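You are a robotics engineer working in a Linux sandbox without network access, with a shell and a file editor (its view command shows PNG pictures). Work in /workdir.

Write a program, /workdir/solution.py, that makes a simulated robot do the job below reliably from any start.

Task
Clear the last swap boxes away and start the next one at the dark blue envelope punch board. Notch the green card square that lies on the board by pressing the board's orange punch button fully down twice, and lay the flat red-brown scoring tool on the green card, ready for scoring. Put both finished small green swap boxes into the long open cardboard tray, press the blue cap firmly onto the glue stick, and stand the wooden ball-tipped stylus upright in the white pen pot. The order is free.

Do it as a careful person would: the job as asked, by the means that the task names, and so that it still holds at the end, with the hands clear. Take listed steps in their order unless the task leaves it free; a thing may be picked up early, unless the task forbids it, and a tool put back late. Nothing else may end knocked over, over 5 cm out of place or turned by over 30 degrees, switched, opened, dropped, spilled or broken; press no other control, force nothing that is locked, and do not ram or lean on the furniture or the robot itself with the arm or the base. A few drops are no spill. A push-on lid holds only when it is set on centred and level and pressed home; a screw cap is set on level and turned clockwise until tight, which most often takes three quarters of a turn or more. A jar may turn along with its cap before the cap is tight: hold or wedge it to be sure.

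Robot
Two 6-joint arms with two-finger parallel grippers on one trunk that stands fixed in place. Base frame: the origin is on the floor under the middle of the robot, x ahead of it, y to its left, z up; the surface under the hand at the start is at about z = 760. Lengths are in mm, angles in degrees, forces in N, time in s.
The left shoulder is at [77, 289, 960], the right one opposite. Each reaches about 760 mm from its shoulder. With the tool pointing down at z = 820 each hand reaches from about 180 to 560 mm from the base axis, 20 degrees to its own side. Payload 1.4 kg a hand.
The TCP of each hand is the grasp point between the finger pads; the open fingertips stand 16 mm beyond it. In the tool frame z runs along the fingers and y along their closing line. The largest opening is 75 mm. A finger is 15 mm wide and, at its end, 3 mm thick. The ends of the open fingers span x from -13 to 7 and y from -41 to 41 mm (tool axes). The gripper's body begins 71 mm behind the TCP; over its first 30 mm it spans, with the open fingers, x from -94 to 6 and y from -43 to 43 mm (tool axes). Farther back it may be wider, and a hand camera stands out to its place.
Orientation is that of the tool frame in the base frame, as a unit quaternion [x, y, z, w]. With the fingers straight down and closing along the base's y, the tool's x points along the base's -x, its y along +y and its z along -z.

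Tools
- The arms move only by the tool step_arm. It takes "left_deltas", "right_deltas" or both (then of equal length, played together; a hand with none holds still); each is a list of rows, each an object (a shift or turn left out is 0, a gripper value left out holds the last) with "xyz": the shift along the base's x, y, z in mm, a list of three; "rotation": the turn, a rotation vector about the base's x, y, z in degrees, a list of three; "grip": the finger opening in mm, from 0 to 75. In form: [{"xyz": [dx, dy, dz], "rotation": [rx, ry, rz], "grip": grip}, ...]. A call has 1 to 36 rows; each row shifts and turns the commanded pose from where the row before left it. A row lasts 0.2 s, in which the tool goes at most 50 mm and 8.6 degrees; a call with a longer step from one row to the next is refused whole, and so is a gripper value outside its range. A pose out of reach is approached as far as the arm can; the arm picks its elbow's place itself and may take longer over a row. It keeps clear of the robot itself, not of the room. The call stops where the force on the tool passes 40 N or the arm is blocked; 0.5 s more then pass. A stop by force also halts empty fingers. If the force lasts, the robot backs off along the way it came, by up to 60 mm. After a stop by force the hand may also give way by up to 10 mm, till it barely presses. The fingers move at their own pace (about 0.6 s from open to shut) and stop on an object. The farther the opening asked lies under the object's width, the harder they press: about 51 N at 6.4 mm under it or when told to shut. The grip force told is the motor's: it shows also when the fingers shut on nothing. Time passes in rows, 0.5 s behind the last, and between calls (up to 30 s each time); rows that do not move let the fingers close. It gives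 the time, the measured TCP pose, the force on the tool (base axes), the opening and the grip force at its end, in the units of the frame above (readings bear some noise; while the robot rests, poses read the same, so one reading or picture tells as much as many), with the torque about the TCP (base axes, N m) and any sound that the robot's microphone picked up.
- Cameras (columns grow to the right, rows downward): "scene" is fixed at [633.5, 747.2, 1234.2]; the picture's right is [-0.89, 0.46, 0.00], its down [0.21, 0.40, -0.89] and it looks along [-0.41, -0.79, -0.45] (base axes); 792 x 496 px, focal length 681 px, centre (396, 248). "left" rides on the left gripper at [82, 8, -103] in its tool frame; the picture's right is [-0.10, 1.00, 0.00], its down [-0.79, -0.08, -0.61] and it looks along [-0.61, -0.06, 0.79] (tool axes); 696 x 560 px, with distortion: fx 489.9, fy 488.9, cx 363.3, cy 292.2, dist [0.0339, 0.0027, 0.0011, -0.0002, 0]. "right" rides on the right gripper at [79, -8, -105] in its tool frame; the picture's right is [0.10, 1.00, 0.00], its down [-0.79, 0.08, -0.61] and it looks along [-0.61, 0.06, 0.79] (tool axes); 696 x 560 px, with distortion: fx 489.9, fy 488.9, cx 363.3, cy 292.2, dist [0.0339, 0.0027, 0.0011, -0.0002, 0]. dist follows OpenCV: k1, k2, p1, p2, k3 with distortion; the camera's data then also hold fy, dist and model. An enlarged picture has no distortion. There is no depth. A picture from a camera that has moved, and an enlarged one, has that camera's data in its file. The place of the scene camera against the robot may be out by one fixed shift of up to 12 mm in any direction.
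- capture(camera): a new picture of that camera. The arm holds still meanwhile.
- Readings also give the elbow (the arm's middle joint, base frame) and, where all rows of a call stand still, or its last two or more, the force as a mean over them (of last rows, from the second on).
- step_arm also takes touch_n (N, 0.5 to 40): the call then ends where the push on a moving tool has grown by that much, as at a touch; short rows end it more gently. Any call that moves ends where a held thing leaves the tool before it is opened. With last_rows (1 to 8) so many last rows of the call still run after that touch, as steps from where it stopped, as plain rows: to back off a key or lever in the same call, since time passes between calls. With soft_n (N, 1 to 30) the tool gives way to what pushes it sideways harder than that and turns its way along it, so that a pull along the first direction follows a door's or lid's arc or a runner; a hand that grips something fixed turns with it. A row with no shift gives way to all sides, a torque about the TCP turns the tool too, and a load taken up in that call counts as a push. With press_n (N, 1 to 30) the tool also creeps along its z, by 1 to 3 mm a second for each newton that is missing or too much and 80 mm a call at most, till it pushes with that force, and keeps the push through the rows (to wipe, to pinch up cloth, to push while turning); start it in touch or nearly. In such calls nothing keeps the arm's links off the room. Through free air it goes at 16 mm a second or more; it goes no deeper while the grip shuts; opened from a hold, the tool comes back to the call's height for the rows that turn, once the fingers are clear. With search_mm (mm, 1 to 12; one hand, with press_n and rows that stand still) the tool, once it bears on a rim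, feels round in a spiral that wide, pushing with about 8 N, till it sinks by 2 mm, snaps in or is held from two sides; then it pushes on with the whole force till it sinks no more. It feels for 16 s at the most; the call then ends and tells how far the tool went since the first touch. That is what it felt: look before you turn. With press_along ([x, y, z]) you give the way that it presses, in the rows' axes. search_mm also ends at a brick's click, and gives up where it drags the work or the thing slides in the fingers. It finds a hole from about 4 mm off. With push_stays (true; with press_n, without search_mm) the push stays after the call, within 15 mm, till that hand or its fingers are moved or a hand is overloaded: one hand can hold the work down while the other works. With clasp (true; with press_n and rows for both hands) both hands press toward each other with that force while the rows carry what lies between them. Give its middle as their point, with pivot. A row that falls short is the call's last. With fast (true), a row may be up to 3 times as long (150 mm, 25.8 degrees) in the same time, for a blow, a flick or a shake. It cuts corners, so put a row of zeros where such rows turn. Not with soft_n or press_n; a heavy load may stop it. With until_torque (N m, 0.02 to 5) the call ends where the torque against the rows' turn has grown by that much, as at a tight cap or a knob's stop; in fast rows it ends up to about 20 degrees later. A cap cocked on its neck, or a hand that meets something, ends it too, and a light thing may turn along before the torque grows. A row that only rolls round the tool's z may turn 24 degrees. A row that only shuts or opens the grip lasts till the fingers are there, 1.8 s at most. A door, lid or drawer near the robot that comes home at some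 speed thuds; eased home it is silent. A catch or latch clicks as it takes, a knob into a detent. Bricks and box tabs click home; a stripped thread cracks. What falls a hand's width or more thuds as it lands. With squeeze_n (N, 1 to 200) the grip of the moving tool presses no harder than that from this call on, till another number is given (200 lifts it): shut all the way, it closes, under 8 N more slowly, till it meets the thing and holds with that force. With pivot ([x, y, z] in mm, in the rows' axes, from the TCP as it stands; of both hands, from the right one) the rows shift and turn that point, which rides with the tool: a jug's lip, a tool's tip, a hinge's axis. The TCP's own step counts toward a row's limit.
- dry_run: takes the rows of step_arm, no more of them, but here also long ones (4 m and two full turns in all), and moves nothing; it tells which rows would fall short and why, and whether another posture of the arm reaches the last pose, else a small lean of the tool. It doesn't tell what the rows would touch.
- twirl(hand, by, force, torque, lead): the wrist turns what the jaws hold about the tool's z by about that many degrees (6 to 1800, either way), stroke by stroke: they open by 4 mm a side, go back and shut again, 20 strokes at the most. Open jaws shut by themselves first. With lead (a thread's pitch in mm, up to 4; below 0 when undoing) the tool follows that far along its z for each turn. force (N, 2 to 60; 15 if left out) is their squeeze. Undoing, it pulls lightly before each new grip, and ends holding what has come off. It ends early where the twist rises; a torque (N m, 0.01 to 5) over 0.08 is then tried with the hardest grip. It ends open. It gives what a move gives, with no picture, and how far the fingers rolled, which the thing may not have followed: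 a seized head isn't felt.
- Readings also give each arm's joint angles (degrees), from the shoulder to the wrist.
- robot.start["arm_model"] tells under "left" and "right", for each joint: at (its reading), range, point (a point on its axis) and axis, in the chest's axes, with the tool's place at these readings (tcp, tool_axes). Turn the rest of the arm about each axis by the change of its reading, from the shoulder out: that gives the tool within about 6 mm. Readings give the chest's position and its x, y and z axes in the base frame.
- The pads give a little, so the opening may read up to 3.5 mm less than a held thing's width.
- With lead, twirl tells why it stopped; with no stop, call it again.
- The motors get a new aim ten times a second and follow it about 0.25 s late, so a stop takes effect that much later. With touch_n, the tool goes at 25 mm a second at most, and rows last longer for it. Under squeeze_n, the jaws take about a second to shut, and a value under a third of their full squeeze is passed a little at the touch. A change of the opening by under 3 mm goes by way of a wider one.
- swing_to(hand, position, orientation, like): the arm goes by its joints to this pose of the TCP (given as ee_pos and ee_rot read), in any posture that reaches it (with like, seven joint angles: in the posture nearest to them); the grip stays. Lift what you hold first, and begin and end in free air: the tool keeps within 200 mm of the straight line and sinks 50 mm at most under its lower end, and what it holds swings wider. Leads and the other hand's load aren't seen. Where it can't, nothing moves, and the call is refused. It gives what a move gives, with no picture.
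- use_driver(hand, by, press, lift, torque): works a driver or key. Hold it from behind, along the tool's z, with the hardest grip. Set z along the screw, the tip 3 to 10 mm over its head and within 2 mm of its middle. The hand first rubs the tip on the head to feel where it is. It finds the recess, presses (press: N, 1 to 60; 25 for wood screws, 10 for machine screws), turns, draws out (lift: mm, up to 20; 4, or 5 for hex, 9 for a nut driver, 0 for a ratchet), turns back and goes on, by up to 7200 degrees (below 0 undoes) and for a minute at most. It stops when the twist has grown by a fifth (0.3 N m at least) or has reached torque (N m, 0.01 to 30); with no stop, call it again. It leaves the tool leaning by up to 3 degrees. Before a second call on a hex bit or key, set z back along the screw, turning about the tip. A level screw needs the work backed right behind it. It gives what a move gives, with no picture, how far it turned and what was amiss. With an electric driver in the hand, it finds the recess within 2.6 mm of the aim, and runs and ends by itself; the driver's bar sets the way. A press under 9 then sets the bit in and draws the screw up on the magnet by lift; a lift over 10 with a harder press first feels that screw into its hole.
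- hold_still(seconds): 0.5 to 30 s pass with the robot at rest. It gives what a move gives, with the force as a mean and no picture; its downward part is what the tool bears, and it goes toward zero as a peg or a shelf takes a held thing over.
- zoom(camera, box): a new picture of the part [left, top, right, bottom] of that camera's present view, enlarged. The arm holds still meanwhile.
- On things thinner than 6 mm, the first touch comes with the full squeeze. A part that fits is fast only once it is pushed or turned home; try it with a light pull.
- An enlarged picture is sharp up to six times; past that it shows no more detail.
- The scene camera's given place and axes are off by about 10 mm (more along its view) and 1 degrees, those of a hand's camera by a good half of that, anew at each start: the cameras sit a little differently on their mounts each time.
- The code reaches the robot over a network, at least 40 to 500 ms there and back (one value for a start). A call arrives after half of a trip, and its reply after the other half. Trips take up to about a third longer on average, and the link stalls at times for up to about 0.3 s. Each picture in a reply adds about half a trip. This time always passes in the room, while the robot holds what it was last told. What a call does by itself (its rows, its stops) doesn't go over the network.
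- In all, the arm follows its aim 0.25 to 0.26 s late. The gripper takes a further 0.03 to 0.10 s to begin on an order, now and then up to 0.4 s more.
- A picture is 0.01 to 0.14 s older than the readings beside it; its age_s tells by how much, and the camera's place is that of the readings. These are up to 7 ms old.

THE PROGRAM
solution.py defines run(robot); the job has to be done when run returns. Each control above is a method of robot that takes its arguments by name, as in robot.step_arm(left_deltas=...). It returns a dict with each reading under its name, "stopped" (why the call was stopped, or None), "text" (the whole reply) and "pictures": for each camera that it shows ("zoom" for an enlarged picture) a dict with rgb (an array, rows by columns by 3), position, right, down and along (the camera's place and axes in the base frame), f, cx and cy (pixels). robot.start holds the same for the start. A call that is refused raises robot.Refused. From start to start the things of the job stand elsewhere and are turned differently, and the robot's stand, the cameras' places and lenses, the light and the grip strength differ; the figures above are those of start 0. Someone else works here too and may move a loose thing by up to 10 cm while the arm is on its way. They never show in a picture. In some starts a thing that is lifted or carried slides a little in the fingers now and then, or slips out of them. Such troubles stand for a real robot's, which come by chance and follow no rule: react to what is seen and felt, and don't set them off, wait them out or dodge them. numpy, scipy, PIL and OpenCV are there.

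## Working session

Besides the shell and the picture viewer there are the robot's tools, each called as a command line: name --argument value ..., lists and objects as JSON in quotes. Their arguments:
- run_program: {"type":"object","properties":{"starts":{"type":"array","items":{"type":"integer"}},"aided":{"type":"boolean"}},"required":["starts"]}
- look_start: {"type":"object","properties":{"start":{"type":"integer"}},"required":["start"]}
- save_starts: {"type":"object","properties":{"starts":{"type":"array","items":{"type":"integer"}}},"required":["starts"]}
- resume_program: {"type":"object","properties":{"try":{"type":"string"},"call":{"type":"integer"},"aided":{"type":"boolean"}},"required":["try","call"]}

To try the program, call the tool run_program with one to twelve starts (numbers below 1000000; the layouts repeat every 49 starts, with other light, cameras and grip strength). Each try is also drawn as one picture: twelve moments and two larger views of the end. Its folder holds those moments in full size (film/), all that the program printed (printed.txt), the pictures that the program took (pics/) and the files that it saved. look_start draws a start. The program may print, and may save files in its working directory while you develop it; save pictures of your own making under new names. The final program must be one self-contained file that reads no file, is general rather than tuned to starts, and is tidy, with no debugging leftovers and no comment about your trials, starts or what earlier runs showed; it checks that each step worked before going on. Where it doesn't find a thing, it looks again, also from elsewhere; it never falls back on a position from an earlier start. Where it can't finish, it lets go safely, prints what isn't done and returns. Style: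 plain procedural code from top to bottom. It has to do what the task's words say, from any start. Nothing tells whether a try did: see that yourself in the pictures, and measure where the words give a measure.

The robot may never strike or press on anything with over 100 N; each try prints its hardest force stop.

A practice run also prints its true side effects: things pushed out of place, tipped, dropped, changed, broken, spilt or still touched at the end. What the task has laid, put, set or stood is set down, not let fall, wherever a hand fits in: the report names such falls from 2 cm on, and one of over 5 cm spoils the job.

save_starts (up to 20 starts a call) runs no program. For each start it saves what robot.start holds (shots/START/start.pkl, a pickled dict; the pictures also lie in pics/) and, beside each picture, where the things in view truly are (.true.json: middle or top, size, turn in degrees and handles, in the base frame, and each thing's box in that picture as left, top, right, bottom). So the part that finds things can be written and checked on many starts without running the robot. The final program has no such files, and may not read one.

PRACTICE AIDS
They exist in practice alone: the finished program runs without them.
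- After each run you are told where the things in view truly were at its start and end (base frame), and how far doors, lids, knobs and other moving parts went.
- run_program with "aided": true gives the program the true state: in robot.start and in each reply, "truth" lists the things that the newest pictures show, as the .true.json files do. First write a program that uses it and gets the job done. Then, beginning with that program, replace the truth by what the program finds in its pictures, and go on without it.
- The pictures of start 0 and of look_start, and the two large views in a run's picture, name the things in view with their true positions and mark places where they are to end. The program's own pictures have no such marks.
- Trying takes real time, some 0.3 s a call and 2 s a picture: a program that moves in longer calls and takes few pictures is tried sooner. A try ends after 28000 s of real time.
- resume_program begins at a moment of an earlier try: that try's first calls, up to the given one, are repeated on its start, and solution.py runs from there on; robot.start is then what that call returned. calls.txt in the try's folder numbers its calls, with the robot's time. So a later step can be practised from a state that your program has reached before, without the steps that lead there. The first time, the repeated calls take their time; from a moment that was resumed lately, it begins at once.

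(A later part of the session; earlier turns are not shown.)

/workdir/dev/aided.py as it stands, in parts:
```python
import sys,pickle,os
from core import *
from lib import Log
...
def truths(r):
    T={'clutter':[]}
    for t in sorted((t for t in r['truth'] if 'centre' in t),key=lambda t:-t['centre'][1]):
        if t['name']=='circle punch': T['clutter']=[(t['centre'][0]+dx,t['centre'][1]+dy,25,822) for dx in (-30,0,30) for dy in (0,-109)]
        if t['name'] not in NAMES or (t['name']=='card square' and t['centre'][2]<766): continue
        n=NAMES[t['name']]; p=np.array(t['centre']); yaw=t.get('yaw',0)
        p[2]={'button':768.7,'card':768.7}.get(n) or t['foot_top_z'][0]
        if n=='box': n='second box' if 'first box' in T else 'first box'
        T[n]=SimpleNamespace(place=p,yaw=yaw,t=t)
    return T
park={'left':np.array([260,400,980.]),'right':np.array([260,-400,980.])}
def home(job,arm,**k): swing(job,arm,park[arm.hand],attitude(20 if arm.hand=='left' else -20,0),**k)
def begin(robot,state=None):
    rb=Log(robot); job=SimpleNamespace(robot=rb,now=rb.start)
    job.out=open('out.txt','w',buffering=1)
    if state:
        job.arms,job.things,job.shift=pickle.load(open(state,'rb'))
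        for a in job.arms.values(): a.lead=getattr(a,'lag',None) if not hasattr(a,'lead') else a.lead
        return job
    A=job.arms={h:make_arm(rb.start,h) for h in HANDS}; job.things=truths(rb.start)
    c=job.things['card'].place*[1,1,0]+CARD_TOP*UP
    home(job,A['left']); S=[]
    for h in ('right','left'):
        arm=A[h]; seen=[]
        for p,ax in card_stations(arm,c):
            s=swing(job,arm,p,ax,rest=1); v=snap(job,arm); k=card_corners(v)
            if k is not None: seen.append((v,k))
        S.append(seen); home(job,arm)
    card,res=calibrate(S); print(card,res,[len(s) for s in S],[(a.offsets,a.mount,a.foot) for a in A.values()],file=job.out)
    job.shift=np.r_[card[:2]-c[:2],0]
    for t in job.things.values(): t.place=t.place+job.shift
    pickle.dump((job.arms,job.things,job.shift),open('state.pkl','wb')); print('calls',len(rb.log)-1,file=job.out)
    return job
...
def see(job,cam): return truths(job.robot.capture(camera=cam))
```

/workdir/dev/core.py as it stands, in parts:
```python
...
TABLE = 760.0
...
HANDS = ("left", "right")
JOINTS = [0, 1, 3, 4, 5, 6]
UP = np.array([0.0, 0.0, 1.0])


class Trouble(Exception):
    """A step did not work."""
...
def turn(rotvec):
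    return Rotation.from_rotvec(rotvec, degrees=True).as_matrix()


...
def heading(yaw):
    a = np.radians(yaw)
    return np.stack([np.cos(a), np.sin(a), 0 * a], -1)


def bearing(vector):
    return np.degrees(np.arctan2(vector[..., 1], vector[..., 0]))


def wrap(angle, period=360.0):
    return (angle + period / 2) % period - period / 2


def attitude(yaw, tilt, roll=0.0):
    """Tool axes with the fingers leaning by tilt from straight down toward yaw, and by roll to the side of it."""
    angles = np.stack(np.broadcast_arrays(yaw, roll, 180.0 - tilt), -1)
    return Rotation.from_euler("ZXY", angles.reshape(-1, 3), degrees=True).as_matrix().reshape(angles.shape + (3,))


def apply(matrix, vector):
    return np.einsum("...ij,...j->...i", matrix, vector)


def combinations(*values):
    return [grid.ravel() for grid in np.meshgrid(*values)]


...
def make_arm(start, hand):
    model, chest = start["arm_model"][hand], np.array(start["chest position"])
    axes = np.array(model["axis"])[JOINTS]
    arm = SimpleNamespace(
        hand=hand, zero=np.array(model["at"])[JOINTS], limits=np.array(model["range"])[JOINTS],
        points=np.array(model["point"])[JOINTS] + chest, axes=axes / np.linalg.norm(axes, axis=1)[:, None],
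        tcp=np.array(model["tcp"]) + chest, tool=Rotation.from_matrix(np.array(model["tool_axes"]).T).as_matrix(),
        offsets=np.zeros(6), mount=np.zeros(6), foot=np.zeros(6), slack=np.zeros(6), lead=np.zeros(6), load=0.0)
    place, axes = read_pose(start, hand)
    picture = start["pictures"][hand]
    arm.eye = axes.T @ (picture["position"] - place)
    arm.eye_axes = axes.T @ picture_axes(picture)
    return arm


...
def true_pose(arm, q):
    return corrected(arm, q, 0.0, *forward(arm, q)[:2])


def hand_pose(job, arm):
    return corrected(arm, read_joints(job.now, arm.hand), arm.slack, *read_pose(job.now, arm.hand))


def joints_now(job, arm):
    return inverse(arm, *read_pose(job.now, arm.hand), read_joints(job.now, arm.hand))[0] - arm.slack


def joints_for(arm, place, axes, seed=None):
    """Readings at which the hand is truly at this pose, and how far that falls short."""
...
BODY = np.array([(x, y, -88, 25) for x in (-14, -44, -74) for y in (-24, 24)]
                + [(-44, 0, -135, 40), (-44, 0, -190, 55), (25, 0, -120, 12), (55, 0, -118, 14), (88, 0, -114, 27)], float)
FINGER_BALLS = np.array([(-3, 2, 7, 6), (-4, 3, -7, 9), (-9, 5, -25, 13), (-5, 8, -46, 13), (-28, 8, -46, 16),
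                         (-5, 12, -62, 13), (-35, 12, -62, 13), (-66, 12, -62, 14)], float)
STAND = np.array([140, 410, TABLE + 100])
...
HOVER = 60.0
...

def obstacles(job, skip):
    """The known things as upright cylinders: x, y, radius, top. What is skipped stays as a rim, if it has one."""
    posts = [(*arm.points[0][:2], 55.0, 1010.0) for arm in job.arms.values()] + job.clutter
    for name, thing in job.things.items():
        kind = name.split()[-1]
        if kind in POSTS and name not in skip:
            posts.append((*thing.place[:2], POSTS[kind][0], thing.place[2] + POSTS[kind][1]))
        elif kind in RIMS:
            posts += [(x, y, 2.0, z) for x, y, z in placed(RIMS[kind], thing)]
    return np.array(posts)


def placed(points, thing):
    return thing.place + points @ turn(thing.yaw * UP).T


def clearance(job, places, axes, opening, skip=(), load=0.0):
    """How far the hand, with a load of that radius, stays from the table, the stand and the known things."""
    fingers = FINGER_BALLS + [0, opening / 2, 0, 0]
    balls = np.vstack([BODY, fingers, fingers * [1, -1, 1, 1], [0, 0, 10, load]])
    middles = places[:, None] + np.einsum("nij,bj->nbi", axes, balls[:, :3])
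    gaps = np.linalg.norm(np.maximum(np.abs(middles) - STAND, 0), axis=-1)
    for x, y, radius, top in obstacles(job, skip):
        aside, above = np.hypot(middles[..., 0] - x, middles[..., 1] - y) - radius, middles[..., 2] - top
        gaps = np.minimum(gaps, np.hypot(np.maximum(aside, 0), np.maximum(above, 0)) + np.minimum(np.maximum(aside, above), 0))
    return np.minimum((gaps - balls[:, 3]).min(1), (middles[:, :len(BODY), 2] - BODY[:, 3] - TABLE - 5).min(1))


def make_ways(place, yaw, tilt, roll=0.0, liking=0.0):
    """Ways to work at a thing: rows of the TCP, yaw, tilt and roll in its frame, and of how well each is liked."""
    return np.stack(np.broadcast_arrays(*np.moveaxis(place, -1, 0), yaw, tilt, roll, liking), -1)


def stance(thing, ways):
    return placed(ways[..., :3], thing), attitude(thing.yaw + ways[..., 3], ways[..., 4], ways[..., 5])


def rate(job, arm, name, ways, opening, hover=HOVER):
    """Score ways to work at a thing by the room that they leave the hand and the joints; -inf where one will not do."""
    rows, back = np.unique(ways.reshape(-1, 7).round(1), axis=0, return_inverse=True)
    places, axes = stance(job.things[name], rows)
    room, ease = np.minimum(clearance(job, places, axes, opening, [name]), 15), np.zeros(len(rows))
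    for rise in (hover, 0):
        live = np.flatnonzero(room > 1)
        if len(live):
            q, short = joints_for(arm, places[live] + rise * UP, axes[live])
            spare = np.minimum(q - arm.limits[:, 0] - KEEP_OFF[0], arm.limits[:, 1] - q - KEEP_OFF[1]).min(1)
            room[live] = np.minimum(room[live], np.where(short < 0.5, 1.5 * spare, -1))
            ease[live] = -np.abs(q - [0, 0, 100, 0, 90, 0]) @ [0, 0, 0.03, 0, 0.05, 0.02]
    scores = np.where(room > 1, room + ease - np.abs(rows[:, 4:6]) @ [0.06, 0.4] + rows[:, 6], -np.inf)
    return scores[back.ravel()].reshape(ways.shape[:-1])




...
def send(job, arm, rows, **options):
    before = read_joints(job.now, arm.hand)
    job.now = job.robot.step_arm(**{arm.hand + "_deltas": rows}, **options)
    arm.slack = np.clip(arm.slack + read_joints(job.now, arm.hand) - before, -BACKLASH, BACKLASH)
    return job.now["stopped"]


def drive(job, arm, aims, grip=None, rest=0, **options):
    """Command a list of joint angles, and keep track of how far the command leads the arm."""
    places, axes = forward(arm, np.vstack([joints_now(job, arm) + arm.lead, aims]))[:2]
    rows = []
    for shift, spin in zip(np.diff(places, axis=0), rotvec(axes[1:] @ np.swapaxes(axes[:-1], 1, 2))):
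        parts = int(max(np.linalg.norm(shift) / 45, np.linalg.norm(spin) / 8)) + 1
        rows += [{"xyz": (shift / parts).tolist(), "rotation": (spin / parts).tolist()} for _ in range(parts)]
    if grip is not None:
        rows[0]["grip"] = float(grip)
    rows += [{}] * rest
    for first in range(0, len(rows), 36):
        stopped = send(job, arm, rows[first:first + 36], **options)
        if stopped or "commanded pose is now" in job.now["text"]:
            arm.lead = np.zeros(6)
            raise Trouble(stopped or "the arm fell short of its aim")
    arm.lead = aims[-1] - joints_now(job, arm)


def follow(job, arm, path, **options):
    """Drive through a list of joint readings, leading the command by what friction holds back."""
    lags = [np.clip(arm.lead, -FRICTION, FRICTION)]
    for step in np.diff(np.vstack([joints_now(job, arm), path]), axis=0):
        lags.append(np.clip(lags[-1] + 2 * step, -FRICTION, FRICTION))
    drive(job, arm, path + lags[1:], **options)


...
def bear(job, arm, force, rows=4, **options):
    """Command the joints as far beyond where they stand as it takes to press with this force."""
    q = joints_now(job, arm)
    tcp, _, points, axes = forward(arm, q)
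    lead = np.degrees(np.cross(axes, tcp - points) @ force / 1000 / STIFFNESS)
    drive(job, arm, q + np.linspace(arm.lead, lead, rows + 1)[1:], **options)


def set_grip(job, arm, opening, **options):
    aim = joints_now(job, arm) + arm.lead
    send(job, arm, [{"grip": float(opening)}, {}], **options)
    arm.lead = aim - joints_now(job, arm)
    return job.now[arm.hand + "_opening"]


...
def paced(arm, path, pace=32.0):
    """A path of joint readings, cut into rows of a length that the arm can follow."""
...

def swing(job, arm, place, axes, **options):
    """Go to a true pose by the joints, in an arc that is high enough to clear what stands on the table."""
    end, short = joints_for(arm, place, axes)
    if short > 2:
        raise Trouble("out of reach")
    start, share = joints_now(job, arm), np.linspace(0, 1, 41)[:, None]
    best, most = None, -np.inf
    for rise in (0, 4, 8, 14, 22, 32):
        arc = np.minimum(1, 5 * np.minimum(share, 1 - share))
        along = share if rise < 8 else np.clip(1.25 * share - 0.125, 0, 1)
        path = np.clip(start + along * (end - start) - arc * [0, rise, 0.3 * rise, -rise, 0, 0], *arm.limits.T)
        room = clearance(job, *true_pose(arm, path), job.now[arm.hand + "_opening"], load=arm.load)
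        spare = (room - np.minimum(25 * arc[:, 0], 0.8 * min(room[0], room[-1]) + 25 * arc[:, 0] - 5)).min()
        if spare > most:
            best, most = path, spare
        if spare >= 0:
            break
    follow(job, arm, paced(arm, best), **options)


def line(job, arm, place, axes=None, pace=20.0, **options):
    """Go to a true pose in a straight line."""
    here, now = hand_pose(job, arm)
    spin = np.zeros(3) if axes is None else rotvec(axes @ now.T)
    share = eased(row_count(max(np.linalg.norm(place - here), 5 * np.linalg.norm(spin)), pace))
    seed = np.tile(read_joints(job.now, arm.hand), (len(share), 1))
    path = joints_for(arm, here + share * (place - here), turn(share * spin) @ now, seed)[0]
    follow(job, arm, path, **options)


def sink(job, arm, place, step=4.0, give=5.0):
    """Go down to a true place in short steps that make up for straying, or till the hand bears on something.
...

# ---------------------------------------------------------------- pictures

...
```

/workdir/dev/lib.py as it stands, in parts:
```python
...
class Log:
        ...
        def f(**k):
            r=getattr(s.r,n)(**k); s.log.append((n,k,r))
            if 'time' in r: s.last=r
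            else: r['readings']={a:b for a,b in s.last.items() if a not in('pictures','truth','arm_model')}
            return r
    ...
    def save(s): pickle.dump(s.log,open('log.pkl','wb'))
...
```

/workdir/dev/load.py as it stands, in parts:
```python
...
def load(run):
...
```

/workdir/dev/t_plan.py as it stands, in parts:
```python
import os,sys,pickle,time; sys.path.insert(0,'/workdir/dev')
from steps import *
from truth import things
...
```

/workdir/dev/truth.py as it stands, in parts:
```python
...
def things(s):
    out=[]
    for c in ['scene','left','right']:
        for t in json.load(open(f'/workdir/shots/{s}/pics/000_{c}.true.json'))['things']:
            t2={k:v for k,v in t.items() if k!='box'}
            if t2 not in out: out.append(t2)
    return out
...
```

```bash
cd /workdir; cat > dev/steps.py <<'E'
from core import *
from sight import *


# ---------------------------------------------------------------- ways to take things and to set them down

ROUND = np.arange(0, 360, 10.0)
ROLLS = [-14.0, -7.0, 0.0, 7.0, 14.0]
AHEAD = np.array([1.0, 0.0, 0.0])
CAP_SEAT = 60.0


def tips_at(along, yaw, tilt, roll, gap, depth, liking=0.0):
    """Ways with the fingertips a gap above a thing's foot, and the pads, at that depth beyond the TCP, over its axis."""
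    axes = attitude(yaw, tilt, roll)
    pads = apply(axes, np.array([-2.0, 0.0, depth])) * [1, 1, 0]
    lowest = np.abs(axes[:, 2]) @ [7.5, 8.0, 16.0]
    return make_ways(np.outer(along, AHEAD) - pads + np.outer(gap + lowest, UP), yaw, tilt, roll, liking)


def laid(grips, spots, yaws):
    """For each grip, the ways to set the thing down as it lay, at any of the spots and turned by any of the yaws."""
    spot, yaw = combinations(np.arange(len(spots)), yaws)
    places = np.array(spots)[spot] + apply(turn(np.outer(yaw, UP)), grips[:, None, :3])
    return make_ways(places, (grips[:, 3:4] + yaw) % 360, grips[:, 4:5], grips[:, 5:6])


def box_drops(job, name, grips):
    """Into either half of the tray, or into the half that the other box has left free."""
    tray, other = job.things["tray"], job.things.get("second box" if name == "first box" else "first box")
    sides = [-np.sign((other.place - tray.place) @ heading(tray.yaw))] if other and in_tray(job, other) else [-1, 1]
    return laid(grips, [(45 * side, 0, 4) for side in sides], ROUND)


def toward_ruler(job):
    card = job.things["card"]
    return bearing(job.things["button"].place - card.place) - card.yaw


def tool_drops(job, name, grips):
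    """Onto the card, more or less along the ruler that bears the button."""
    return laid(grips, [-4 * heading(toward_ruler(job))], toward_ruler(job) + np.r_[60:121:10, 240:301:10])


def board_drops(job, name, grips):
    """Onto the board beside the card, where either hand can take the thing anew."""
    ruler = toward_ruler(job)
    return laid(grips, [90 * heading(ruler + side) - 12 * heading(ruler) for side in (-90, 90)], ruler + np.r_[-40:41:10, 140:221:10])


def stylus_drops(job, name, grips):
    """With the free end near the middle of the pot's floor, and the held end leaning a little away from the hand."""
    end = np.where(grips[:, :1] > 15, -1, 1)
    foot = apply(np.swapaxes(attitude(*grips[:, 3:6].T), 1, 2), 54 * end * AHEAD + 4.5 * UP - grips[:, :3]) * [1, 0, 1]
    yaw, lean, gap = combinations(ROUND[::2], [10.0, 20.0], [2.0, 9.0, 15.0])
    forwards = end * np.cos(np.radians(grips[:, 3:4]))
    tilt = grips[:, 4:5] - (90 - lean) * forwards
    spot = np.outer(4 + gap, UP) + (0.5 * lean * forwards)[..., None] * heading(yaw)
    return make_ways(spot - apply(attitude(yaw, tilt), foot.round()[:, None]), yaw, tilt, 0, -0.3 * (lean + gap))


def cap_drops(job, name, grips):
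    return laid(grips, [CAP_SEAT * UP], ROUND)


def stylus_grips():
    along, yaw, tilt, roll = combinations([-40.0, 0.0, 27.0], [0.0, 180.0], np.arange(-24, 43, 6.0), ROLLS)
    return tips_at(along, yaw, tilt, roll, 0, 11, -3.0 * (along > 0))


HANDLING = {
    "box": SimpleNamespace(
        grips=tips_at(*combinations(0, ROUND[::9], np.arange(0, 46, 3.0), 0), 4, 9), size=(54, 36),
        spare=21, touch=0, squeeze=20, goal="tray", drops=box_drops, hover=HOVER, load=35),
    "cap": SimpleNamespace(
        grips=tips_at(*combinations(0, ROUND, np.arange(0, 49, 3.0), 0), 9, 7), size=(25.5, 25.5),
        spare=20, touch=0, squeeze=40, goal="stick", drops=cap_drops, hover=45, load=25),
    "stylus": SimpleNamespace(
        grips=stylus_grips(), size=(108, 8),
        spare=15, touch=5, squeeze=30, goal="pot", drops=stylus_drops, hover=115, load=90),
    "tool": SimpleNamespace(
        grips=tips_at(*combinations(-5, ROUND[::18], np.arange(-12, 31, 3.0), ROLLS), 0, 13), size=(114, 18),
        spare=16, touch=5, squeeze=30, goal="card", drops=tool_drops, hover=HOVER, load=25),
}


def handling(name):
    return HANDLING[kind_of(name)]


def in_tray(job, thing):
    tray = job.things["tray"]
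    return (np.abs((thing.place - tray.place) @ turn(tray.yaw * UP))[:2] < [90, 60]).all()


def width_in(name, grips):
    """How wide a thing is between the fingers."""
    return np.where(np.abs(wrap(grips[..., 3], 180)) < 45, *handling(name).size[::-1])


def best_grip(job, name):
    """The arm and grip that suit both where a thing lies and its goal, or else a halt on the board."""
    how = handling(name)
    widths, takes = width_in(name, how.grips), []
    for arm in job.arms.values():
        for width in np.unique(widths):
            scores = rate(job, arm, name, how.grips[widths == width], width + how.spare)
            if scores.max() > -np.inf:
                takes.append((arm, width, how.grips[widths == width][scores > -np.inf], scores[scores > -np.inf]))
    for goal, drops, hover in ((how.goal, how.drops, how.hover), ("card", board_drops, HOVER)):
        best, plan = -np.inf, None
        for arm, width, grips, scores in takes:
            scores = scores + rate(job, arm, goal, drops(job, name, grips), width + 12, hover).max(1)
            if scores.max() > best:
                best = scores.max()
                plan = SimpleNamespace(name=name, arm=arm, grip=grips[scores.argmax()], width=width, goal=goal, drops=drops, hover=hover)
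        if plan:
            return plan
    raise Trouble("no hand has room for the " + name)


def best_way(job, arm, name, ways, opening, hover=HOVER):
    scores = rate(job, arm, name, ways, opening, hover)
    if scores.max() == -np.inf:
        raise Trouble("the hand has no room at the " + name)
    return ways[scores.argmax()]


# ---------------------------------------------------------------- taking and setting down

def holds(job, plan):
    return -6 < job.now[plan.arm.hand + "_opening"] - plan.width < 4


def pick(job, name):
    """Take a thing and lift it; gives the plan for it."""
    how = handling(name)
    for _ in range(4):
        plan = best_grip(job, name)
        arm = take_turn(job, plan.arm)
        place, axes = stance(job.things[name], plan.grip)
        swing(job, arm, place + HOVER * UP, axes, grip=min(75, plan.width + how.spare), rest=1)
        if look_again(job, arm, name) < 8:
            break
    else:
        raise Trouble(f"the {name} does not stay in its place")
    place, axes = stance(job.things[name], plan.grip)
    line(job, arm, place + 24 * UP, axes, rest=1)
    if sink(job, arm, place - how.touch * UP) > how.touch + 5:
        raise Trouble(f"the fingers met something on their way down to the {name}")
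    set_grip(job, arm, 0, squeeze_n=how.squeeze)
    note(job, arm, "shut", name)
    if not holds(job, plan):
        raise Trouble("the fingers missed the " + name)
    plan.origin, job.held, arm.load = job.things.pop(name), plan, how.load
    line(job, arm, place + HOVER * UP, axes)
    return plan


def bring(job, plan):
    """Carry the held thing over its goal, looking whether that is still there; gives the hand's pose to set it down."""
    for _ in range(4):
        way = best_way(job, plan.arm, plan.goal, plan.drops(job, plan.name, plan.grip[None])[0], plan.width + 12, plan.hover)
        place, axes = stance(job.things[plan.goal], way)
        swing(job, plan.arm, place + plan.hover * UP, axes, rest=1)
        if look_again(job, plan.arm, plan.goal) < 8:
            break
    else:
        raise Trouble(f"the {plan.goal} does not stay in its place")
    if not holds(job, plan):
        raise Trouble(f"the {plan.name} has slipped out")
    return stance(job.things[plan.goal], way)


def release(job, plan):
    """Open the fingers and lift the hand clear."""
    arm = plan.arm
    place, axes = hand_pose(job, arm)
    set_grip(job, arm, plan.width + 12)
    job.held, arm.load = None, 0.0
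    line(job, arm, place + 45 * UP, axes, pace=12)


def set_down(job, plan, place, axes):
    line(job, plan.arm, place + 14 * UP, axes, rest=1)
    left = sink(job, plan.arm, place - 2 * UP)
    note(job, plan.arm, "down", left)
    if left > 14:
        raise Trouble(f"the {plan.name} met something on its way down")
    release(job, plan)


def move_thing(job, name):
    plan = pick(job, name)
    set_down(job, plan, *bring(job, plan))


# ---------------------------------------------------------------- the button

def clicked(job):
    return "click" in job.now["text"].split("heard:", 1)[-1] and "heard:" in job.now["text"]


def press_button(job):
    """Press the button once, harder each time till it clicks home, and let it come up again."""
    ways = tips_at(*combinations(0, ROUND, 21, 0), 24, 16)
    for _ in range(4):
        arm = take_turn(job, min(job.arms.values(), key=lambda arm: np.linalg.norm(job.things["button"].place - arm.points[0])))
        way = best_way(job, arm, "button", ways, 0)
        place, axes = stance(job.things["button"], way)
        swing(job, arm, place + HOVER * UP, axes, grip=0, rest=1, squeeze_n=200)
        if look_again(job, arm, "button") < 8:
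            break
    else:
        raise Trouble("the button does not stay in its place")
    place, axes = stance(job.things["button"], way)
    along = attitude(bearing(place - arm.points[0]), 18.0)[:, 2]
    line(job, arm, place + 14 * UP, axes, rest=1)
    sink(job, arm, place - 8 * UP)
    note(job, arm, "on button")
    pressed = False
    for force in (24, 37, 24, 41, 24, 45):
        try:
            bear(job, arm, force * along, rows=4 if force < 30 else 2, rest=4)
        except Trouble:
            pass
        pressed = clicked(job)
        note(job, arm, "press", force)
        if pressed:
            break
    bear(job, arm, 0 * along)
    line(job, arm, place + 30 * UP, axes)
    if not pressed:
        raise Trouble("the button did not click")
E
python3 - <<'E'
s=open('/workdir/dev/core.py').read()
s=s.replace('''        kind = name.split()[-1]
''','''        kind = kind_of(name)
''').replace('''def obstacles(''','''def kind_of(name):
    return name.split()[-1]


def obstacles(''')
s=s.replace('''# ---------------------------------------------------------------- pictures''','''def park(job, arm):
    side = np.sign(arm.points[0][1])
    swing(job, arm, arm.points[0] * [1, 1, 0] + 250 * heading(45 * side) + 990 * UP, attitude(45.0 * side, 0.0))


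def take_turn(job, arm):
    """Park the arm that worked last, if it is the other one."""
    if job.busy is not arm:
        park(job, job.busy)
    job.busy = arm
    return arm


def note(job, arm, *more):
    p,R=hand_pose(job,arm); n=job.now; h=arm.hand
    snd=[l for l in n['text'].split('\\n') if l.startswith('heard')]
    print('%.0f'%n['time'],h[0],*more,p,'F',np.array(n.get(h+'_mean force',n[h+'_wrist_force'])),'o',n[h+'_opening'],(n['stopped'] or '')[:70],*snd,file=job.out)


# ---------------------------------------------------------------- pictures''')
open('/workdir/dev/core.py','w').write(s)
E
cat > dev/sight.py <<'E'
from core import *
def look_again(job, arm, name):
    import aided
    T=aided.truths(job.robot.capture(camera=arm.hand))
    old=job.things[name]
    c=[t for n,t in T.items() if kind_of(n)==kind_of(name)]
    if not c: print('not seen',name,file=job.out); return 0
    t=min(c,key=lambda t:np.linalg.norm(t.place+job.shift-old.place)); t.place=t.place+job.shift
    d=np.linalg.norm(t.place-old.place)
    if d>3: print('moved',name,old.place,t.place,file=job.out)
    job.things[name]=t
    return d
E
python3 - <<'E'
s=open('/workdir/dev/aided.py').read()
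s=s.replace("from core import *","from steps import *")
s=s.replace("park={'left'","parks={'left'").replace("park[arm.hand]","parks[arm.hand]")
s=s.replace('''        return job
    A=job.arms={h:make_arm(rb.start,h) for h in HANDS}; job.things=truths(rb.start)
''','''        job.things=truths({'truth':[t.t for t in job.things.values()]}); job.things.pop('clutter'); job.clutter=[(523+dx,-275+dy,25,822) for dx in (0,30) for dy in (0,-109)]
        for t in job.things.values(): t.place=t.place+job.shift
        job.busy=job.arms['left']; job.held=None
        return job
    A=job.arms={h:make_arm(rb.start,h) for h in HANDS}; job.things=truths(rb.start); job.clutter=job.things.pop('clutter'); job.busy=A['left']; job.held=None
''')
s=s.replace("home(job,A['left'])","park(job,A['left'])").replace("S.append(seen); home(job,arm)","S.append(seen); park(job,arm)")
open('/workdir/dev/aided.py','w').write(s)
E
cat > solution.py <<'E'
import sys; sys.path.insert(0,'/workdir/dev')
from aided import *
import traceback
def run(robot):
    job=begin(robot,'/workdir/runs/009_start34/state.pkl')
    for f,*a in ((press_button,),(press_button,),(move_thing,'first box'),(move_thing,'second box'),(move_thing,'stylus'),(move_thing,'tool')):
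        try: f(job,*a)
        except Trouble as e: print('TROUBLE',a,e,file=job.out); break
        if a and 'box' in a[0]:
            T=truths(job.robot.capture(camera='left')); b=[t for n,t in T.items() if 'box' in n and in_tray(job,t)]
            job.things[a[0]]=b[0]
    park(job,job.busy)
    job.robot.save()
E
```

```text
(no output)
```

resume_program --try "009_start34" --call 35 --aided true

```text
start 34: the program ran to its end; ended at 239 s after 125 calls; force stops 0; side effects: stylus is still touched; picture: runs/020_start34/film.png
truly, at the start (base frame, mm): orange punch button middle [399.0, 50.0, 787.0], slid to -0.0 (shut 0.0, open 8.0); swap box middle [549.0, 215.0, 773.0], turned -90.0 degrees; cardboard tray top [296.0, 332.0, 764.0], turned -174.0 degrees; swap box middle [549.0, 125.0, 773.0], turned -90.0 degrees; glue stick middle [549.0, 15.0, 804.0], turned -90.0 degrees; scoring tool middle [213.0, -185.0, 763.0], turned -96.0 degrees; card square middle [335.0, 50.0, 768.0]; ball stylus middle [444.0, -280.0, 764.0], turned 44.0 degrees; pen pot top [362.0, -179.0, 764.0], turned -97.0 degrees; pen pot middle [362.0, -179.0, 809.0], turned -97.0 degrees; envelope punch board middle [341.0, 49.0, 771.0], turned -90.0 degrees; cardboard tray middle [296.0, 332.0, 774.0], turned -174.0 degrees; glue stick cap middle [550.0, -70.0, 778.0], turned -90.0 degrees; circle punch lever middle [547.0, -276.0, 802.0], turned to -0.0 degrees (shut 0.0, open 7.0); circle punch middle [553.0, -275.0, 775.0], turned -86.0 degrees; heart punch lever middle [554.0, -385.0, 803.0], turned to -0.0 degrees (shut 0.0, open 7.0)
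truly, at the end (base frame, mm): orange punch button middle [400.0, 50.0, 787.0], slid to -0.0 (shut 0.0, open 8.0); swap box middle [341.0, 334.0, 773.0], turned -173.0 degrees; cardboard tray top [296.0, 332.0, 764.0], turned -174.0 degrees; swap box middle [252.0, 325.0, 773.0], turned -34.0 degrees; glue stick middle [549.0, 15.0, 804.0], turned -90.0 degrees; scoring tool middle [213.0, -185.0, 763.0], turned -96.0 degrees; card square middle [335.0, 50.0, 768.0]; ball stylus middle [309.0, -254.0, 1091.0], turned 55.0 degrees; pen pot top [362.0, -179.0, 764.0], turned -97.0 degrees; cardboard tray middle [296.0, 332.0, 774.0], turned -174.0 degrees; pen pot middle [362.0, -179.0, 809.0], turned -97.0 degrees; kitchen scale tare button middle [518.0, 629.0, 779.0], slid to -0.0 (shut 0.0, open 2.0); card square middle [554.0, 386.0, 763.0]; circle punch lever middle [547.0, -276.0, 802.0], turned to -0.0 degrees (shut 0.0, open 7.0); heart punch lever middle [554.0, -385.0, 803.0], turned to -0.0 degrees (shut 0.0, open 7.0); circle punch middle [553.0, -275.0, 775.0], turned -86.0 degrees
truly, parts that move: orange punch button slides from 0 (shut) to 8 (open) mm: -0 at the start, -0 to 8 on the way, -0 at the end; circle punch lever turns from 0 (shut) to 7 (open) degrees: -0 at the start, -0 to -0 on the way, -0 at the end; heart punch lever turns from 0 (shut) to 7 (open) degrees: -0 at the start, -0 to -0 on the way, -0 at the end; flower embosser lever turns from 0 (shut) to 7 (open) degrees: -0 at the start, -0 to -0 on the way, -0 at the end; kitchen scale tare button slides from 0 (shut) to 2 (open) mm: -0 at the start, -0 to -0 on the way, -0 at the end
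```

```bash
cd /workdir; cat $(ls -d runs/* | tail -1)/out.txt
```

```text
74 l on button [390.6  55.2 808.7] F [-0.7  0.7  5.6] o 0.0 
76 l press 24 [390.2  55.4 805.4] F [-4.2  3.  22.3] o 0.0 
78 l press 37 [388.6  56.1 799.3] F [-7.2  5.2 32. ] o 0.0 
80 l press 24 [390.3  54.5 804.9] F [-5.6  4.6 25.9] o 0.0 
82 l press 41 [388.5  55.7 792.7] F [-6.5  5.2 32.5] o 0.0  heard: click
95 l on button [390.8  55.3 806.3] F [-4.4  1.4  6.2] o 0.0 
97 l press 24 [390.6  55.4 798.8] F [-3.9  2.9 19.2] o 0.0  heard: click
116 l shut first box [544.3 213.7 781.6] F [-1.1 -0.3  0.7] o 35.0 
127 l down 1.2330795652143252 [337.  336.4 783.2] F [-3.6 -1.   2.4] o 35.0 
145 l shut second box [540.2 124.9 782.4] F [-1.1  0.8  1. ] o 52.9 
156 l down 0.9682365310804926 [246.1 323.9 784.5] F [ 0.5 -1.   1.7] o 52.9 
183 r shut stylus [ 410.4 -312.3  774.7] F [-1.2 -1.5  7.3] o 5.1 
237 r down 52.20937859781361 [ 359.8 -179.6  925.7] F [ 0.2 -0.6  1.1] o 5.2 
TROUBLE ['stylus'] the stylus met something on its way down
```

```bash
cd /workdir; cat > dev/show.py <<'E'
import sys,pickle,glob,numpy as np
np.set_printoptions(precision=1,suppress=True,linewidth=200)
run=sys.argv[1]; h=sys.argv[2]; a,b=float(sys.argv[3]),float(sys.argv[4])
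L=pickle.load(open(glob.glob(f'/workdir/runs/{run}*/log.pkl')[0],'rb'))
t=0
for i,(n,k,r) in enumerate(L):
    t=r.get('time',t)
    if not a<=t<=b: continue
    if 'time' not in r: print(i,n,k); continue
    rows=k.get(h+'_deltas',[])
    print(i,'%.0f'%t,len(rows),np.sum([x.get('xyz',[0,0,0]) for x in rows],0),np.array(r[h+'_ee_pos']),np.array(r[h+'_joint angles']),np.array(r[h+'_wrist_force']),r[h+'_opening'],(r['stopped'] or '')[:80],*[l[:150] for l in r['text'].split('\n') if not l.startswith(('left','right','chest','time','stop'))])
E
python3 dev/show.py 020 right 183 205
```

```text
80 183 2 [0 0 0] [ 415.2 -314.9  784.7] [-11.   20.8   0.  135.9  -4.9  60.2 -50.3] [ 0.4 -1.2  5.3] 5.1 
81 185 5 [ 6.2 -4.4 80.7] [ 409.3 -316.8  847.2] [-11.    9.4   0.  130.8  13.5  61.  -51.2] [ 0.6 -0.7 -2.5] 5.1 
82 189 27 [-57.9 153.3 135.1] [ 274.3 -276.8 1083.9] [ 31.8 -17.    0.  100.2  87.6 109.7 -63.4] [-0.6 -3.  -4.3] 5.1 
83 capture {'camera': 'right'}
84 190 19 [  0.1   1.8 -99.9] [ 273.9 -280.6 1086. ] [ 30.7 -17.5   0.   99.9  87.7 109.4 -64.1] [ 1.1  1.  -0.9] 5.1 
85 195 21 [60.9 77.1 -4. ] [ 333.2 -201.4 1081.6] [ 38.1   1.9   0.   84.   86.  109.8 -56.6] [-2.2 -2.7 -3.5] 5.1 
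86 197 8 [18.7 23.7 -4. ] [ 352.3 -178.2 1078.3] [ 39.3   8.5   0.   77.6  86.3 109.9 -55.3] [-1.8 -3.7 -3.6] 5.2 
87 198 3 [ 4.9  7.4 -4. ] [ 356.4 -171.5 1074.8] [ 39.8  10.3   0.   76.3  86.3 110.  -54.9] [-1.9 -3.5 -3.7] 5.2 
88 199 3 [ 1.9  2.8 -4. ] [ 358.  -168.3 1071.6] [ 40.   10.8   0.   76.4  85.7 110.  -54.7] [-1.7 -2.8 -2. ] 5.2 
89 200 2 [ 1.   0.8 -4. ] [ 360.1 -166.4 1069.9] [ 40.   10.9   0.   76.7  84.8 110.  -54.7] [-0.5 -1.7 -0.9] 5.2 
90 201 2 [ 0.3 -2.5 -4. ] [ 360.4 -167.2 1063.3] [ 39.9  10.9   0.   78.3  83.7 110.  -54.7] [0.5 2.  1.2] 5.2 
91 202 2 [-0.6 -0.3 -4. ] [ 360.4 -166.8 1056.7] [ 39.9  10.8   0.   79.9  82.5 110.  -54.7] [2.8 2.3 2.1] 5.2 
92 203 2 [-0.6 -0.5 -4. ] [ 359.5 -167.2 1052. ] [ 39.9  10.6   0.   81.3  81.5 110.  -54.6] [2.2 3.  2.1] 5.2 
93 204 2 [ 0.  -0.2 -4. ] [ 360.  -166.9 1047.2] [ 39.9  10.5   0.   82.4  80.5 110.  -54.6] [3.5 3.3 2.3] 5.2 
```

View /workdir/runs/020_start34/film.png

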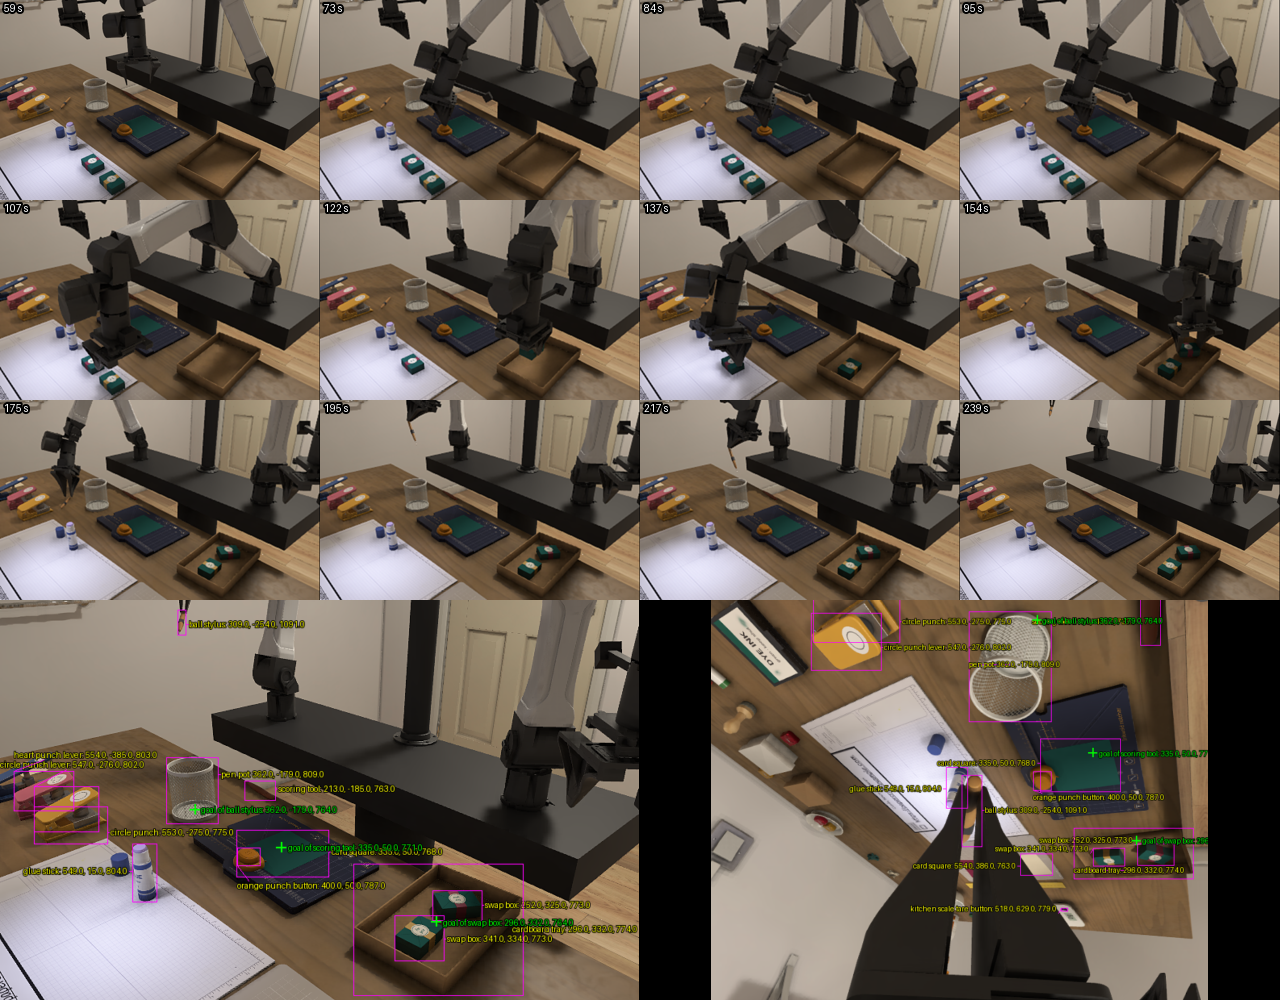

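```bash
cd /workdir; python3 - <<'E'
import pickle
L=pickle.load(open('runs/020_start34/log.pkl','rb'))
for i in (82,84,85): print([l for l in L[i][2]['text'].split('\n') if not l.startswith(('left_','right_','chest'))], [k for k in L[i][2] if not k.startswith(('left_','right_'))])
E
```

```text
['time: 188.7', 'right hand out of reach, approached as far as the arm can: row 16 (row 16: joint 4 at its end (1 is at the shoulder); short by 8.0 mm and 3.0 degrees)', "right joints allow a turn about the tool's z of: [200.0, -10.0]"] ['stopped', 'text', 'time', 'right hand out of reach, approached as far as the arm can', "right joints allow a turn about the tool's z of", 'chest position', 'chest axes', 'truth', 'pictures']
['time: 189.7', 'right hand out of reach, approached as far as the arm can: row 1 (row 1: joint 4 at its end (1 is at the shoulder); short by 27.0 mm and 6.0 degrees)', "right joints allow a turn about the tool's z of: [200.0, -10.0]"] ['stopped', 'text', 'time', 'right hand out of reach, approached as far as the arm can', "right joints allow a turn about the tool's z of", 'chest position', 'chest axes', 'truth', 'pictures']
['time: 194.6', "right joints allow a turn about the tool's z of: [190.0, -60.0]"] ['stopped', 'text', 'time', "right joints allow a turn about the tool's z of", 'chest position', 'chest axes', 'truth', 'pictures']
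```

```bash
cd /workdir; python3 - <<'E'
s=open('/workdir/dev/core.py').read()
a=s.index('def clearance'); b=s.index('def make_ways')
s=s[:a]+'''def clearance(job, places, axes, opening, at=None, load=EMPTY):
    """How far the hand and its load stay from the stand, the table and the known things.

    Where it works at a thing, that thing does not count, and the fingers may touch the table.
    """
    fingers = FINGER_BALLS + [0, opening / 2, 0, 0]
    balls = np.vstack([BODY, fingers, fingers * [1, -1, 1, 1], load])
    middles = places[:, None] + np.einsum("nij,bj->nbi", axes, balls[:, :3])
    gaps = np.linalg.norm(np.maximum(np.abs(middles) - STAND, 0), axis=-1)
    for x, y, radius, top in obstacles(job, at):
        aside, above = np.hypot(middles[..., 0] - x, middles[..., 1] - y) - radius, middles[..., 2] - top
        gaps = np.minimum(gaps, np.hypot(np.maximum(aside, 0), np.maximum(above, 0)) + np.minimum(np.maximum(aside, above), 0))
    low = len(BODY) if at else len(balls)
    gaps[:, :low] = np.minimum(gaps[:, :low], middles[:, :low, 2] - TABLE - 5)
    return (gaps - balls[:, 3]).min(1)


'''+s[b:]
s=s.replace('''def obstacles(job, skip):
    """The known things as upright cylinders: x, y, radius, top. What is skipped stays as a rim, if it has one."""''','''def obstacles(job, at):
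    """The known things as upright cylinders: x, y, radius, top. Of the thing at which the hand works, only a rim."""''')
s=s.replace("name not in skip","name != at").replace("opening, [name]), 15)","opening, name), 15)")
s=s.replace("load=0.0)\n    place, axes = read_pose","load=EMPTY)\n    place, axes = read_pose")
s=s.replace("UP = np.array([0.0, 0.0, 1.0])\n","UP = np.array([0.0, 0.0, 1.0])\nEMPTY = np.zeros((0, 4))\n")
s=s.replace('''        if stopped or "commanded pose is now" in job.now["text"]:''','''        if stopped or "out of reach" in job.now["text"] or "commanded pose is now" in job.now["text"]:''')
a=s.index('def swing'); b=s.index('def line')
s=s[:a]+'''def swing(job, arm, place, axes, **options):
    """Go to a true pose by the joints, in an arc that is high enough to clear what stands on the table."""
    end, short = joints_for(arm, place, axes)
    if short > 2:
        raise Trouble("out of reach")
    start, share = joints_now(job, arm), np.linspace(0, 1, 41)[:, None]
    bounds = np.min([start, end, arm.limits[:, 0] + 8], 0), np.max([start, end, arm.limits[:, 1] - 8], 0)
    arc, opening = np.minimum(1, 5 * np.minimum(share, 1 - share)), max(job.now[arm.hand + "_opening"], options.get("grip", 0))
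    best, most = None, -np.inf
    for rise in (0, 4, 8, 14, 22, 32):
        along = share if rise < 8 else np.clip(1.25 * share - 0.125, 0, 1)
        path = np.clip(start + along * (end - start) - arc * [0, rise, 0.3 * rise, -rise, 0, 0], *bounds)
        room = clearance(job, *true_pose(arm, path), opening, load=arm.load)
        spare = (room - np.minimum(22, np.minimum(room[0] - 3 + 80 * share, room[-1] + 77 - 80 * share)[:, 0])).min()
        if spare > most + 1:
            best, most = path, spare
        if spare >= 0:
            break
    if most < -20:
        raise Trouble("there is no free way for the hand")
    follow(job, arm, paced(arm, best), **options)


'''+s[b:]
open('/workdir/dev/core.py','w').write(s)
s=open('/workdir/dev/steps.py').read()
s=s.replace("hover=HOVER, load=35","hover=HOVER, load=[(0, 10, 33)]").replace("hover=45, load=25","hover=45, load=[(0, 14, 19)]").replace("hover=115, load=90","hover=115, load=[(-50, 4, 6), (0, 4, 6), (50, 4, 6)]").replace("hover=HOVER, load=25","hover=HOVER, load=[(-48, 3, 10), (0, 3, 10), (48, 3, 10)]")
s=s.replace('''    plan.origin, job.held, arm.load = job.things.pop(name), plan, how.load
''','''    plan.origin, job.held = job.things.pop(name), plan
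    arm.load = np.array([(*(placed(x * AHEAD + z * UP, plan.origin) - place) @ axes, radius) for x, z, radius in how.load])
''').replace("None, 0.0","None, EMPTY")
s=s.replace("(24, 37, 24, 41, 24, 45)","(28, 41, 28, 45, 28, 49)")
open('/workdir/dev/steps.py','w').write(s)
s=open('/workdir/dev/aided.py').read()
s=s.replace("job.busy=job.arms['left']; job.held=None\n","job.busy=job.arms['left']; job.held=None\n        for a in job.arms.values(): a.load=EMPTY\n")
open('/workdir/dev/aided.py','w').write(s)
E
cat > solution.py <<'E'
import sys; sys.path.insert(0,'/workdir/dev')
from aided import *
import traceback
def run(robot):
    job=begin(robot,'/workdir/runs/009_start34/state.pkl')
    for f,*a in ((move_thing,'stylus'),(move_thing,'tool')):
        try: f(job,*a)
        except Trouble as e: print('TROUBLE',a,e,file=job.out); break
        see(job,job.busy.hand)
    park(job,job.busy)
    job.robot.save()
E
```

```text
(no output)
```

resume_program --try "009_start34" --call 35 --aided true

```text
start 34: the program ran to its end; ended at 117 s after 31 calls; force stops 0; side effects: none; picture: runs/021_start34/film.png
truly, at the start (base frame, mm): orange punch button middle [399.0, 50.0, 787.0], slid to -0.0 (shut 0.0, open 8.0); swap box middle [549.0, 215.0, 773.0], turned -90.0 degrees; cardboard tray top [296.0, 332.0, 764.0], turned -174.0 degrees; swap box middle [549.0, 125.0, 773.0], turned -90.0 degrees; glue stick middle [549.0, 15.0, 804.0], turned -90.0 degrees; scoring tool middle [213.0, -185.0, 763.0], turned -96.0 degrees; card square middle [335.0, 50.0, 768.0]; ball stylus middle [444.0, -280.0, 764.0], turned 44.0 degrees; pen pot top [362.0, -179.0, 764.0], turned -97.0 degrees; pen pot middle [362.0, -179.0, 809.0], turned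 -97.0 degrees; envelope punch board middle [341.0, 49.0, 771.0], turned -90.0 degrees; cardboard tray middle [296.0, 332.0, 774.0], turned -174.0 degrees; glue stick cap middle [550.0, -70.0, 778.0], turned -90.0 degrees; circle punch lever middle [547.0, -276.0, 802.0], turned to -0.0 degrees (shut 0.0, open 7.0); circle punch middle [553.0, -275.0, 775.0], turned -86.0 degrees; heart punch lever middle [554.0, -385.0, 803.0], turned to -0.0 degrees (shut 0.0, open 7.0)
truly, at the end (base frame, mm): orange punch button middle [399.0, 50.0, 787.0], slid to -0.0 (shut 0.0, open 8.0); swap box middle [549.0, 215.0, 773.0], turned -90.0 degrees; cardboard tray top [296.0, 332.0, 764.0], turned -174.0 degrees; swap box middle [549.0, 125.0, 773.0], turned -90.0 degrees; glue stick middle [549.0, 15.0, 804.0], turned -90.0 degrees; scoring tool middle [213.0, -185.0, 763.0], turned -96.0 degrees; card square middle [335.0, 50.0, 768.0]; ball stylus middle [373.0, -196.0, 816.0], turned 117.0 degrees; pen pot top [362.0, -179.0, 764.0], turned -97.0 degrees; cardboard tray middle [296.0, 332.0, 774.0], turned -174.0 degrees; flower embosser lever middle [563.0, -501.0, 808.0], turned to -0.0 degrees (shut 0.0, open 7.0); pen pot middle [362.0, -179.0, 809.0], turned -97.0 degrees; heart punch lever middle [554.0, -385.0, 803.0], turned to -0.0 degrees (shut 0.0, open 7.0); card square middle [554.0, 386.0, 763.0]; chipboard tag middle [525.0, -630.0, 761.0], turned -87.0 degrees; flower embosser middle [563.0, -501.0, 775.0], turned -88.0 degrees
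truly, parts that move: orange punch button slides from 0 (shut) to 8 (open) mm: -0 at the start, -0 to -0 on the way, -0 at the end; circle punch lever turns from 0 (shut) to 7 (open) degrees: -0 at the start, -0 to -0 on the way, -0 at the end; heart punch lever turns from 0 (shut) to 7 (open) degrees: -0 at the start, -0 to -0 on the way, -0 at the end; flower embosser lever turns from 0 (shut) to 7 (open) degrees: -0 at the start, -0 to -0 on the way, -0 at the end
```

```bash
cd /workdir; cat $(ls -d runs/* | tail -1)/out.txt
```

```text
86 r shut stylus [ 413.6 -312.4  774.7] F [-1.4 -1.   6.7] o 5.6 
101 r down 0.6063429142108134 [ 358.8 -178.9  874.1] F [-0.3  0.4  1.9] o 5.5 
TROUBLE ['tool'] the arm fell short of its aim
```

View /workdir/runs/021_start34/film.png

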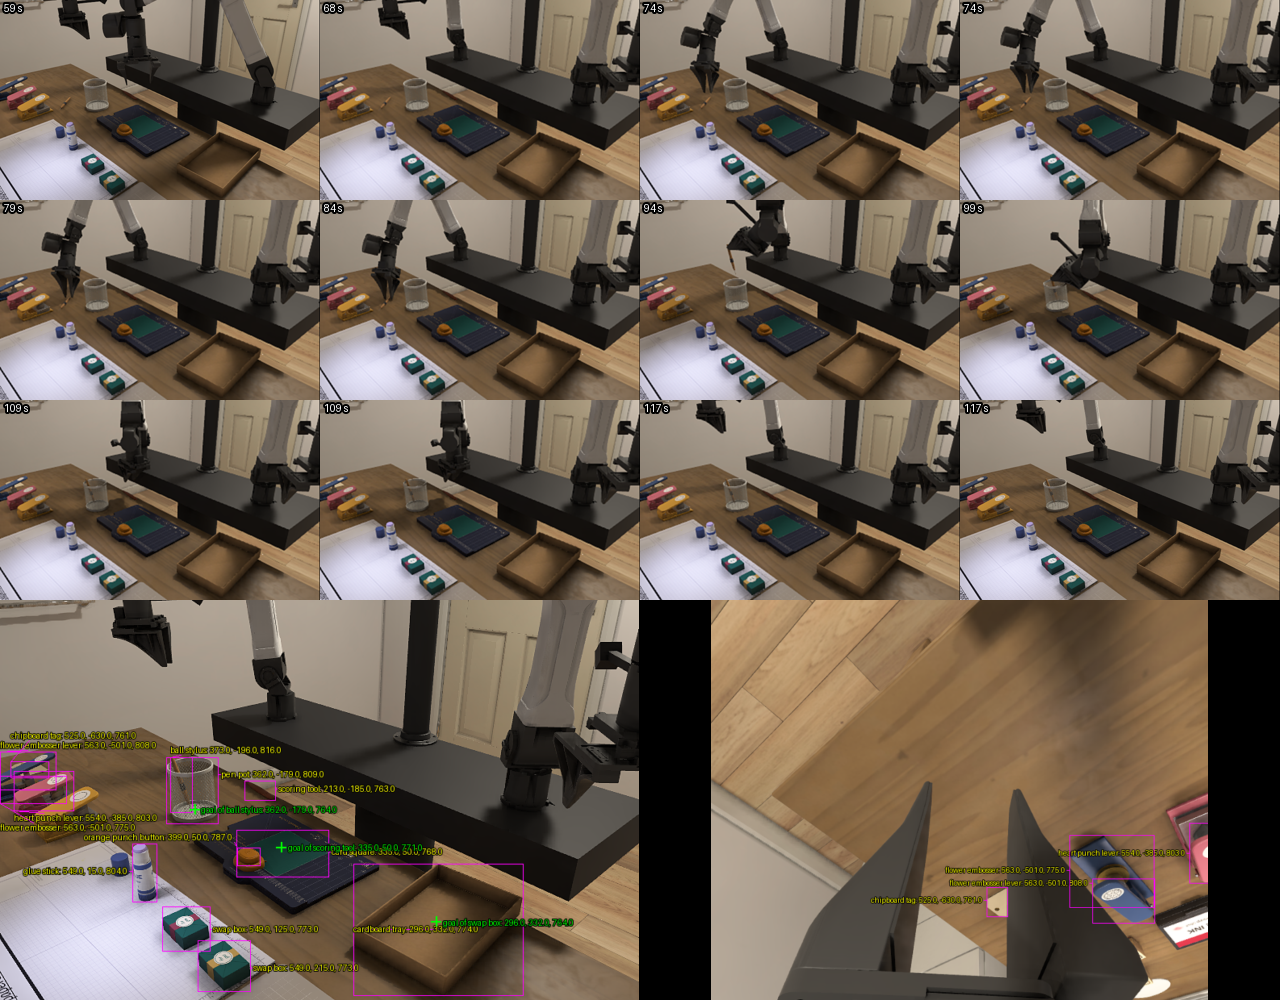

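```bash
cd /workdir; sed -i "s/if not l.startswith(('left','right','chest','time','stop'))/if not l.startswith(('left_','right_','left j','right j','chest','time','stop'))/; s/l\[:150\]/l[:250]/" dev/show.py; python3 dev/show.py 021 right 103 118
```

```text
25 104 6 [ 0.8  2.7 54.3] [ 352.7 -169.   920.5] [ 50.1  22.1   0.  110.   60.6 131.2 -69.2] [ 0.6  0.2 -2.4] 19.7 
26 capture {'camera': 'right'}
27 109 14 [-148.1    2.2  -88.9] [ 207.7 -163.5  840.6] [ 49.3  -2.4   0.  140.   38.5  88.9 -36.3] [-0.6  0.6  1.7] 33.7 
28 capture {'camera': 'right'}
29 111 5 [  0.7  -1.1 -36.1] [ 208.2 -164.3  807.2] [ 49.2   3.5   0.  143.8  29.   89.  -36.9] [-2.5 -1.7  1.8] 33.7 
30 112 2 [ 0.4 -0.7 -4. ] [ 208.3 -164.3  807.2] [ 49.2   3.5   0.  143.8  28.9  89.  -36.9] [-1.   0.4  1.2] 33.7  right hand out of reach, approached as far as the arm can: row 1 (row 1: the arm would meet the robot's body; short by 4.0 mm and 0.0 degrees)
31 117 22 [  24.6 -326.8  183.5] [ 231.  -491.9  989. ] [-47.3   4.    0.   98.   75.6  90.4  -4.1] [-2.9  3.6 -3. ] 33.7 
```

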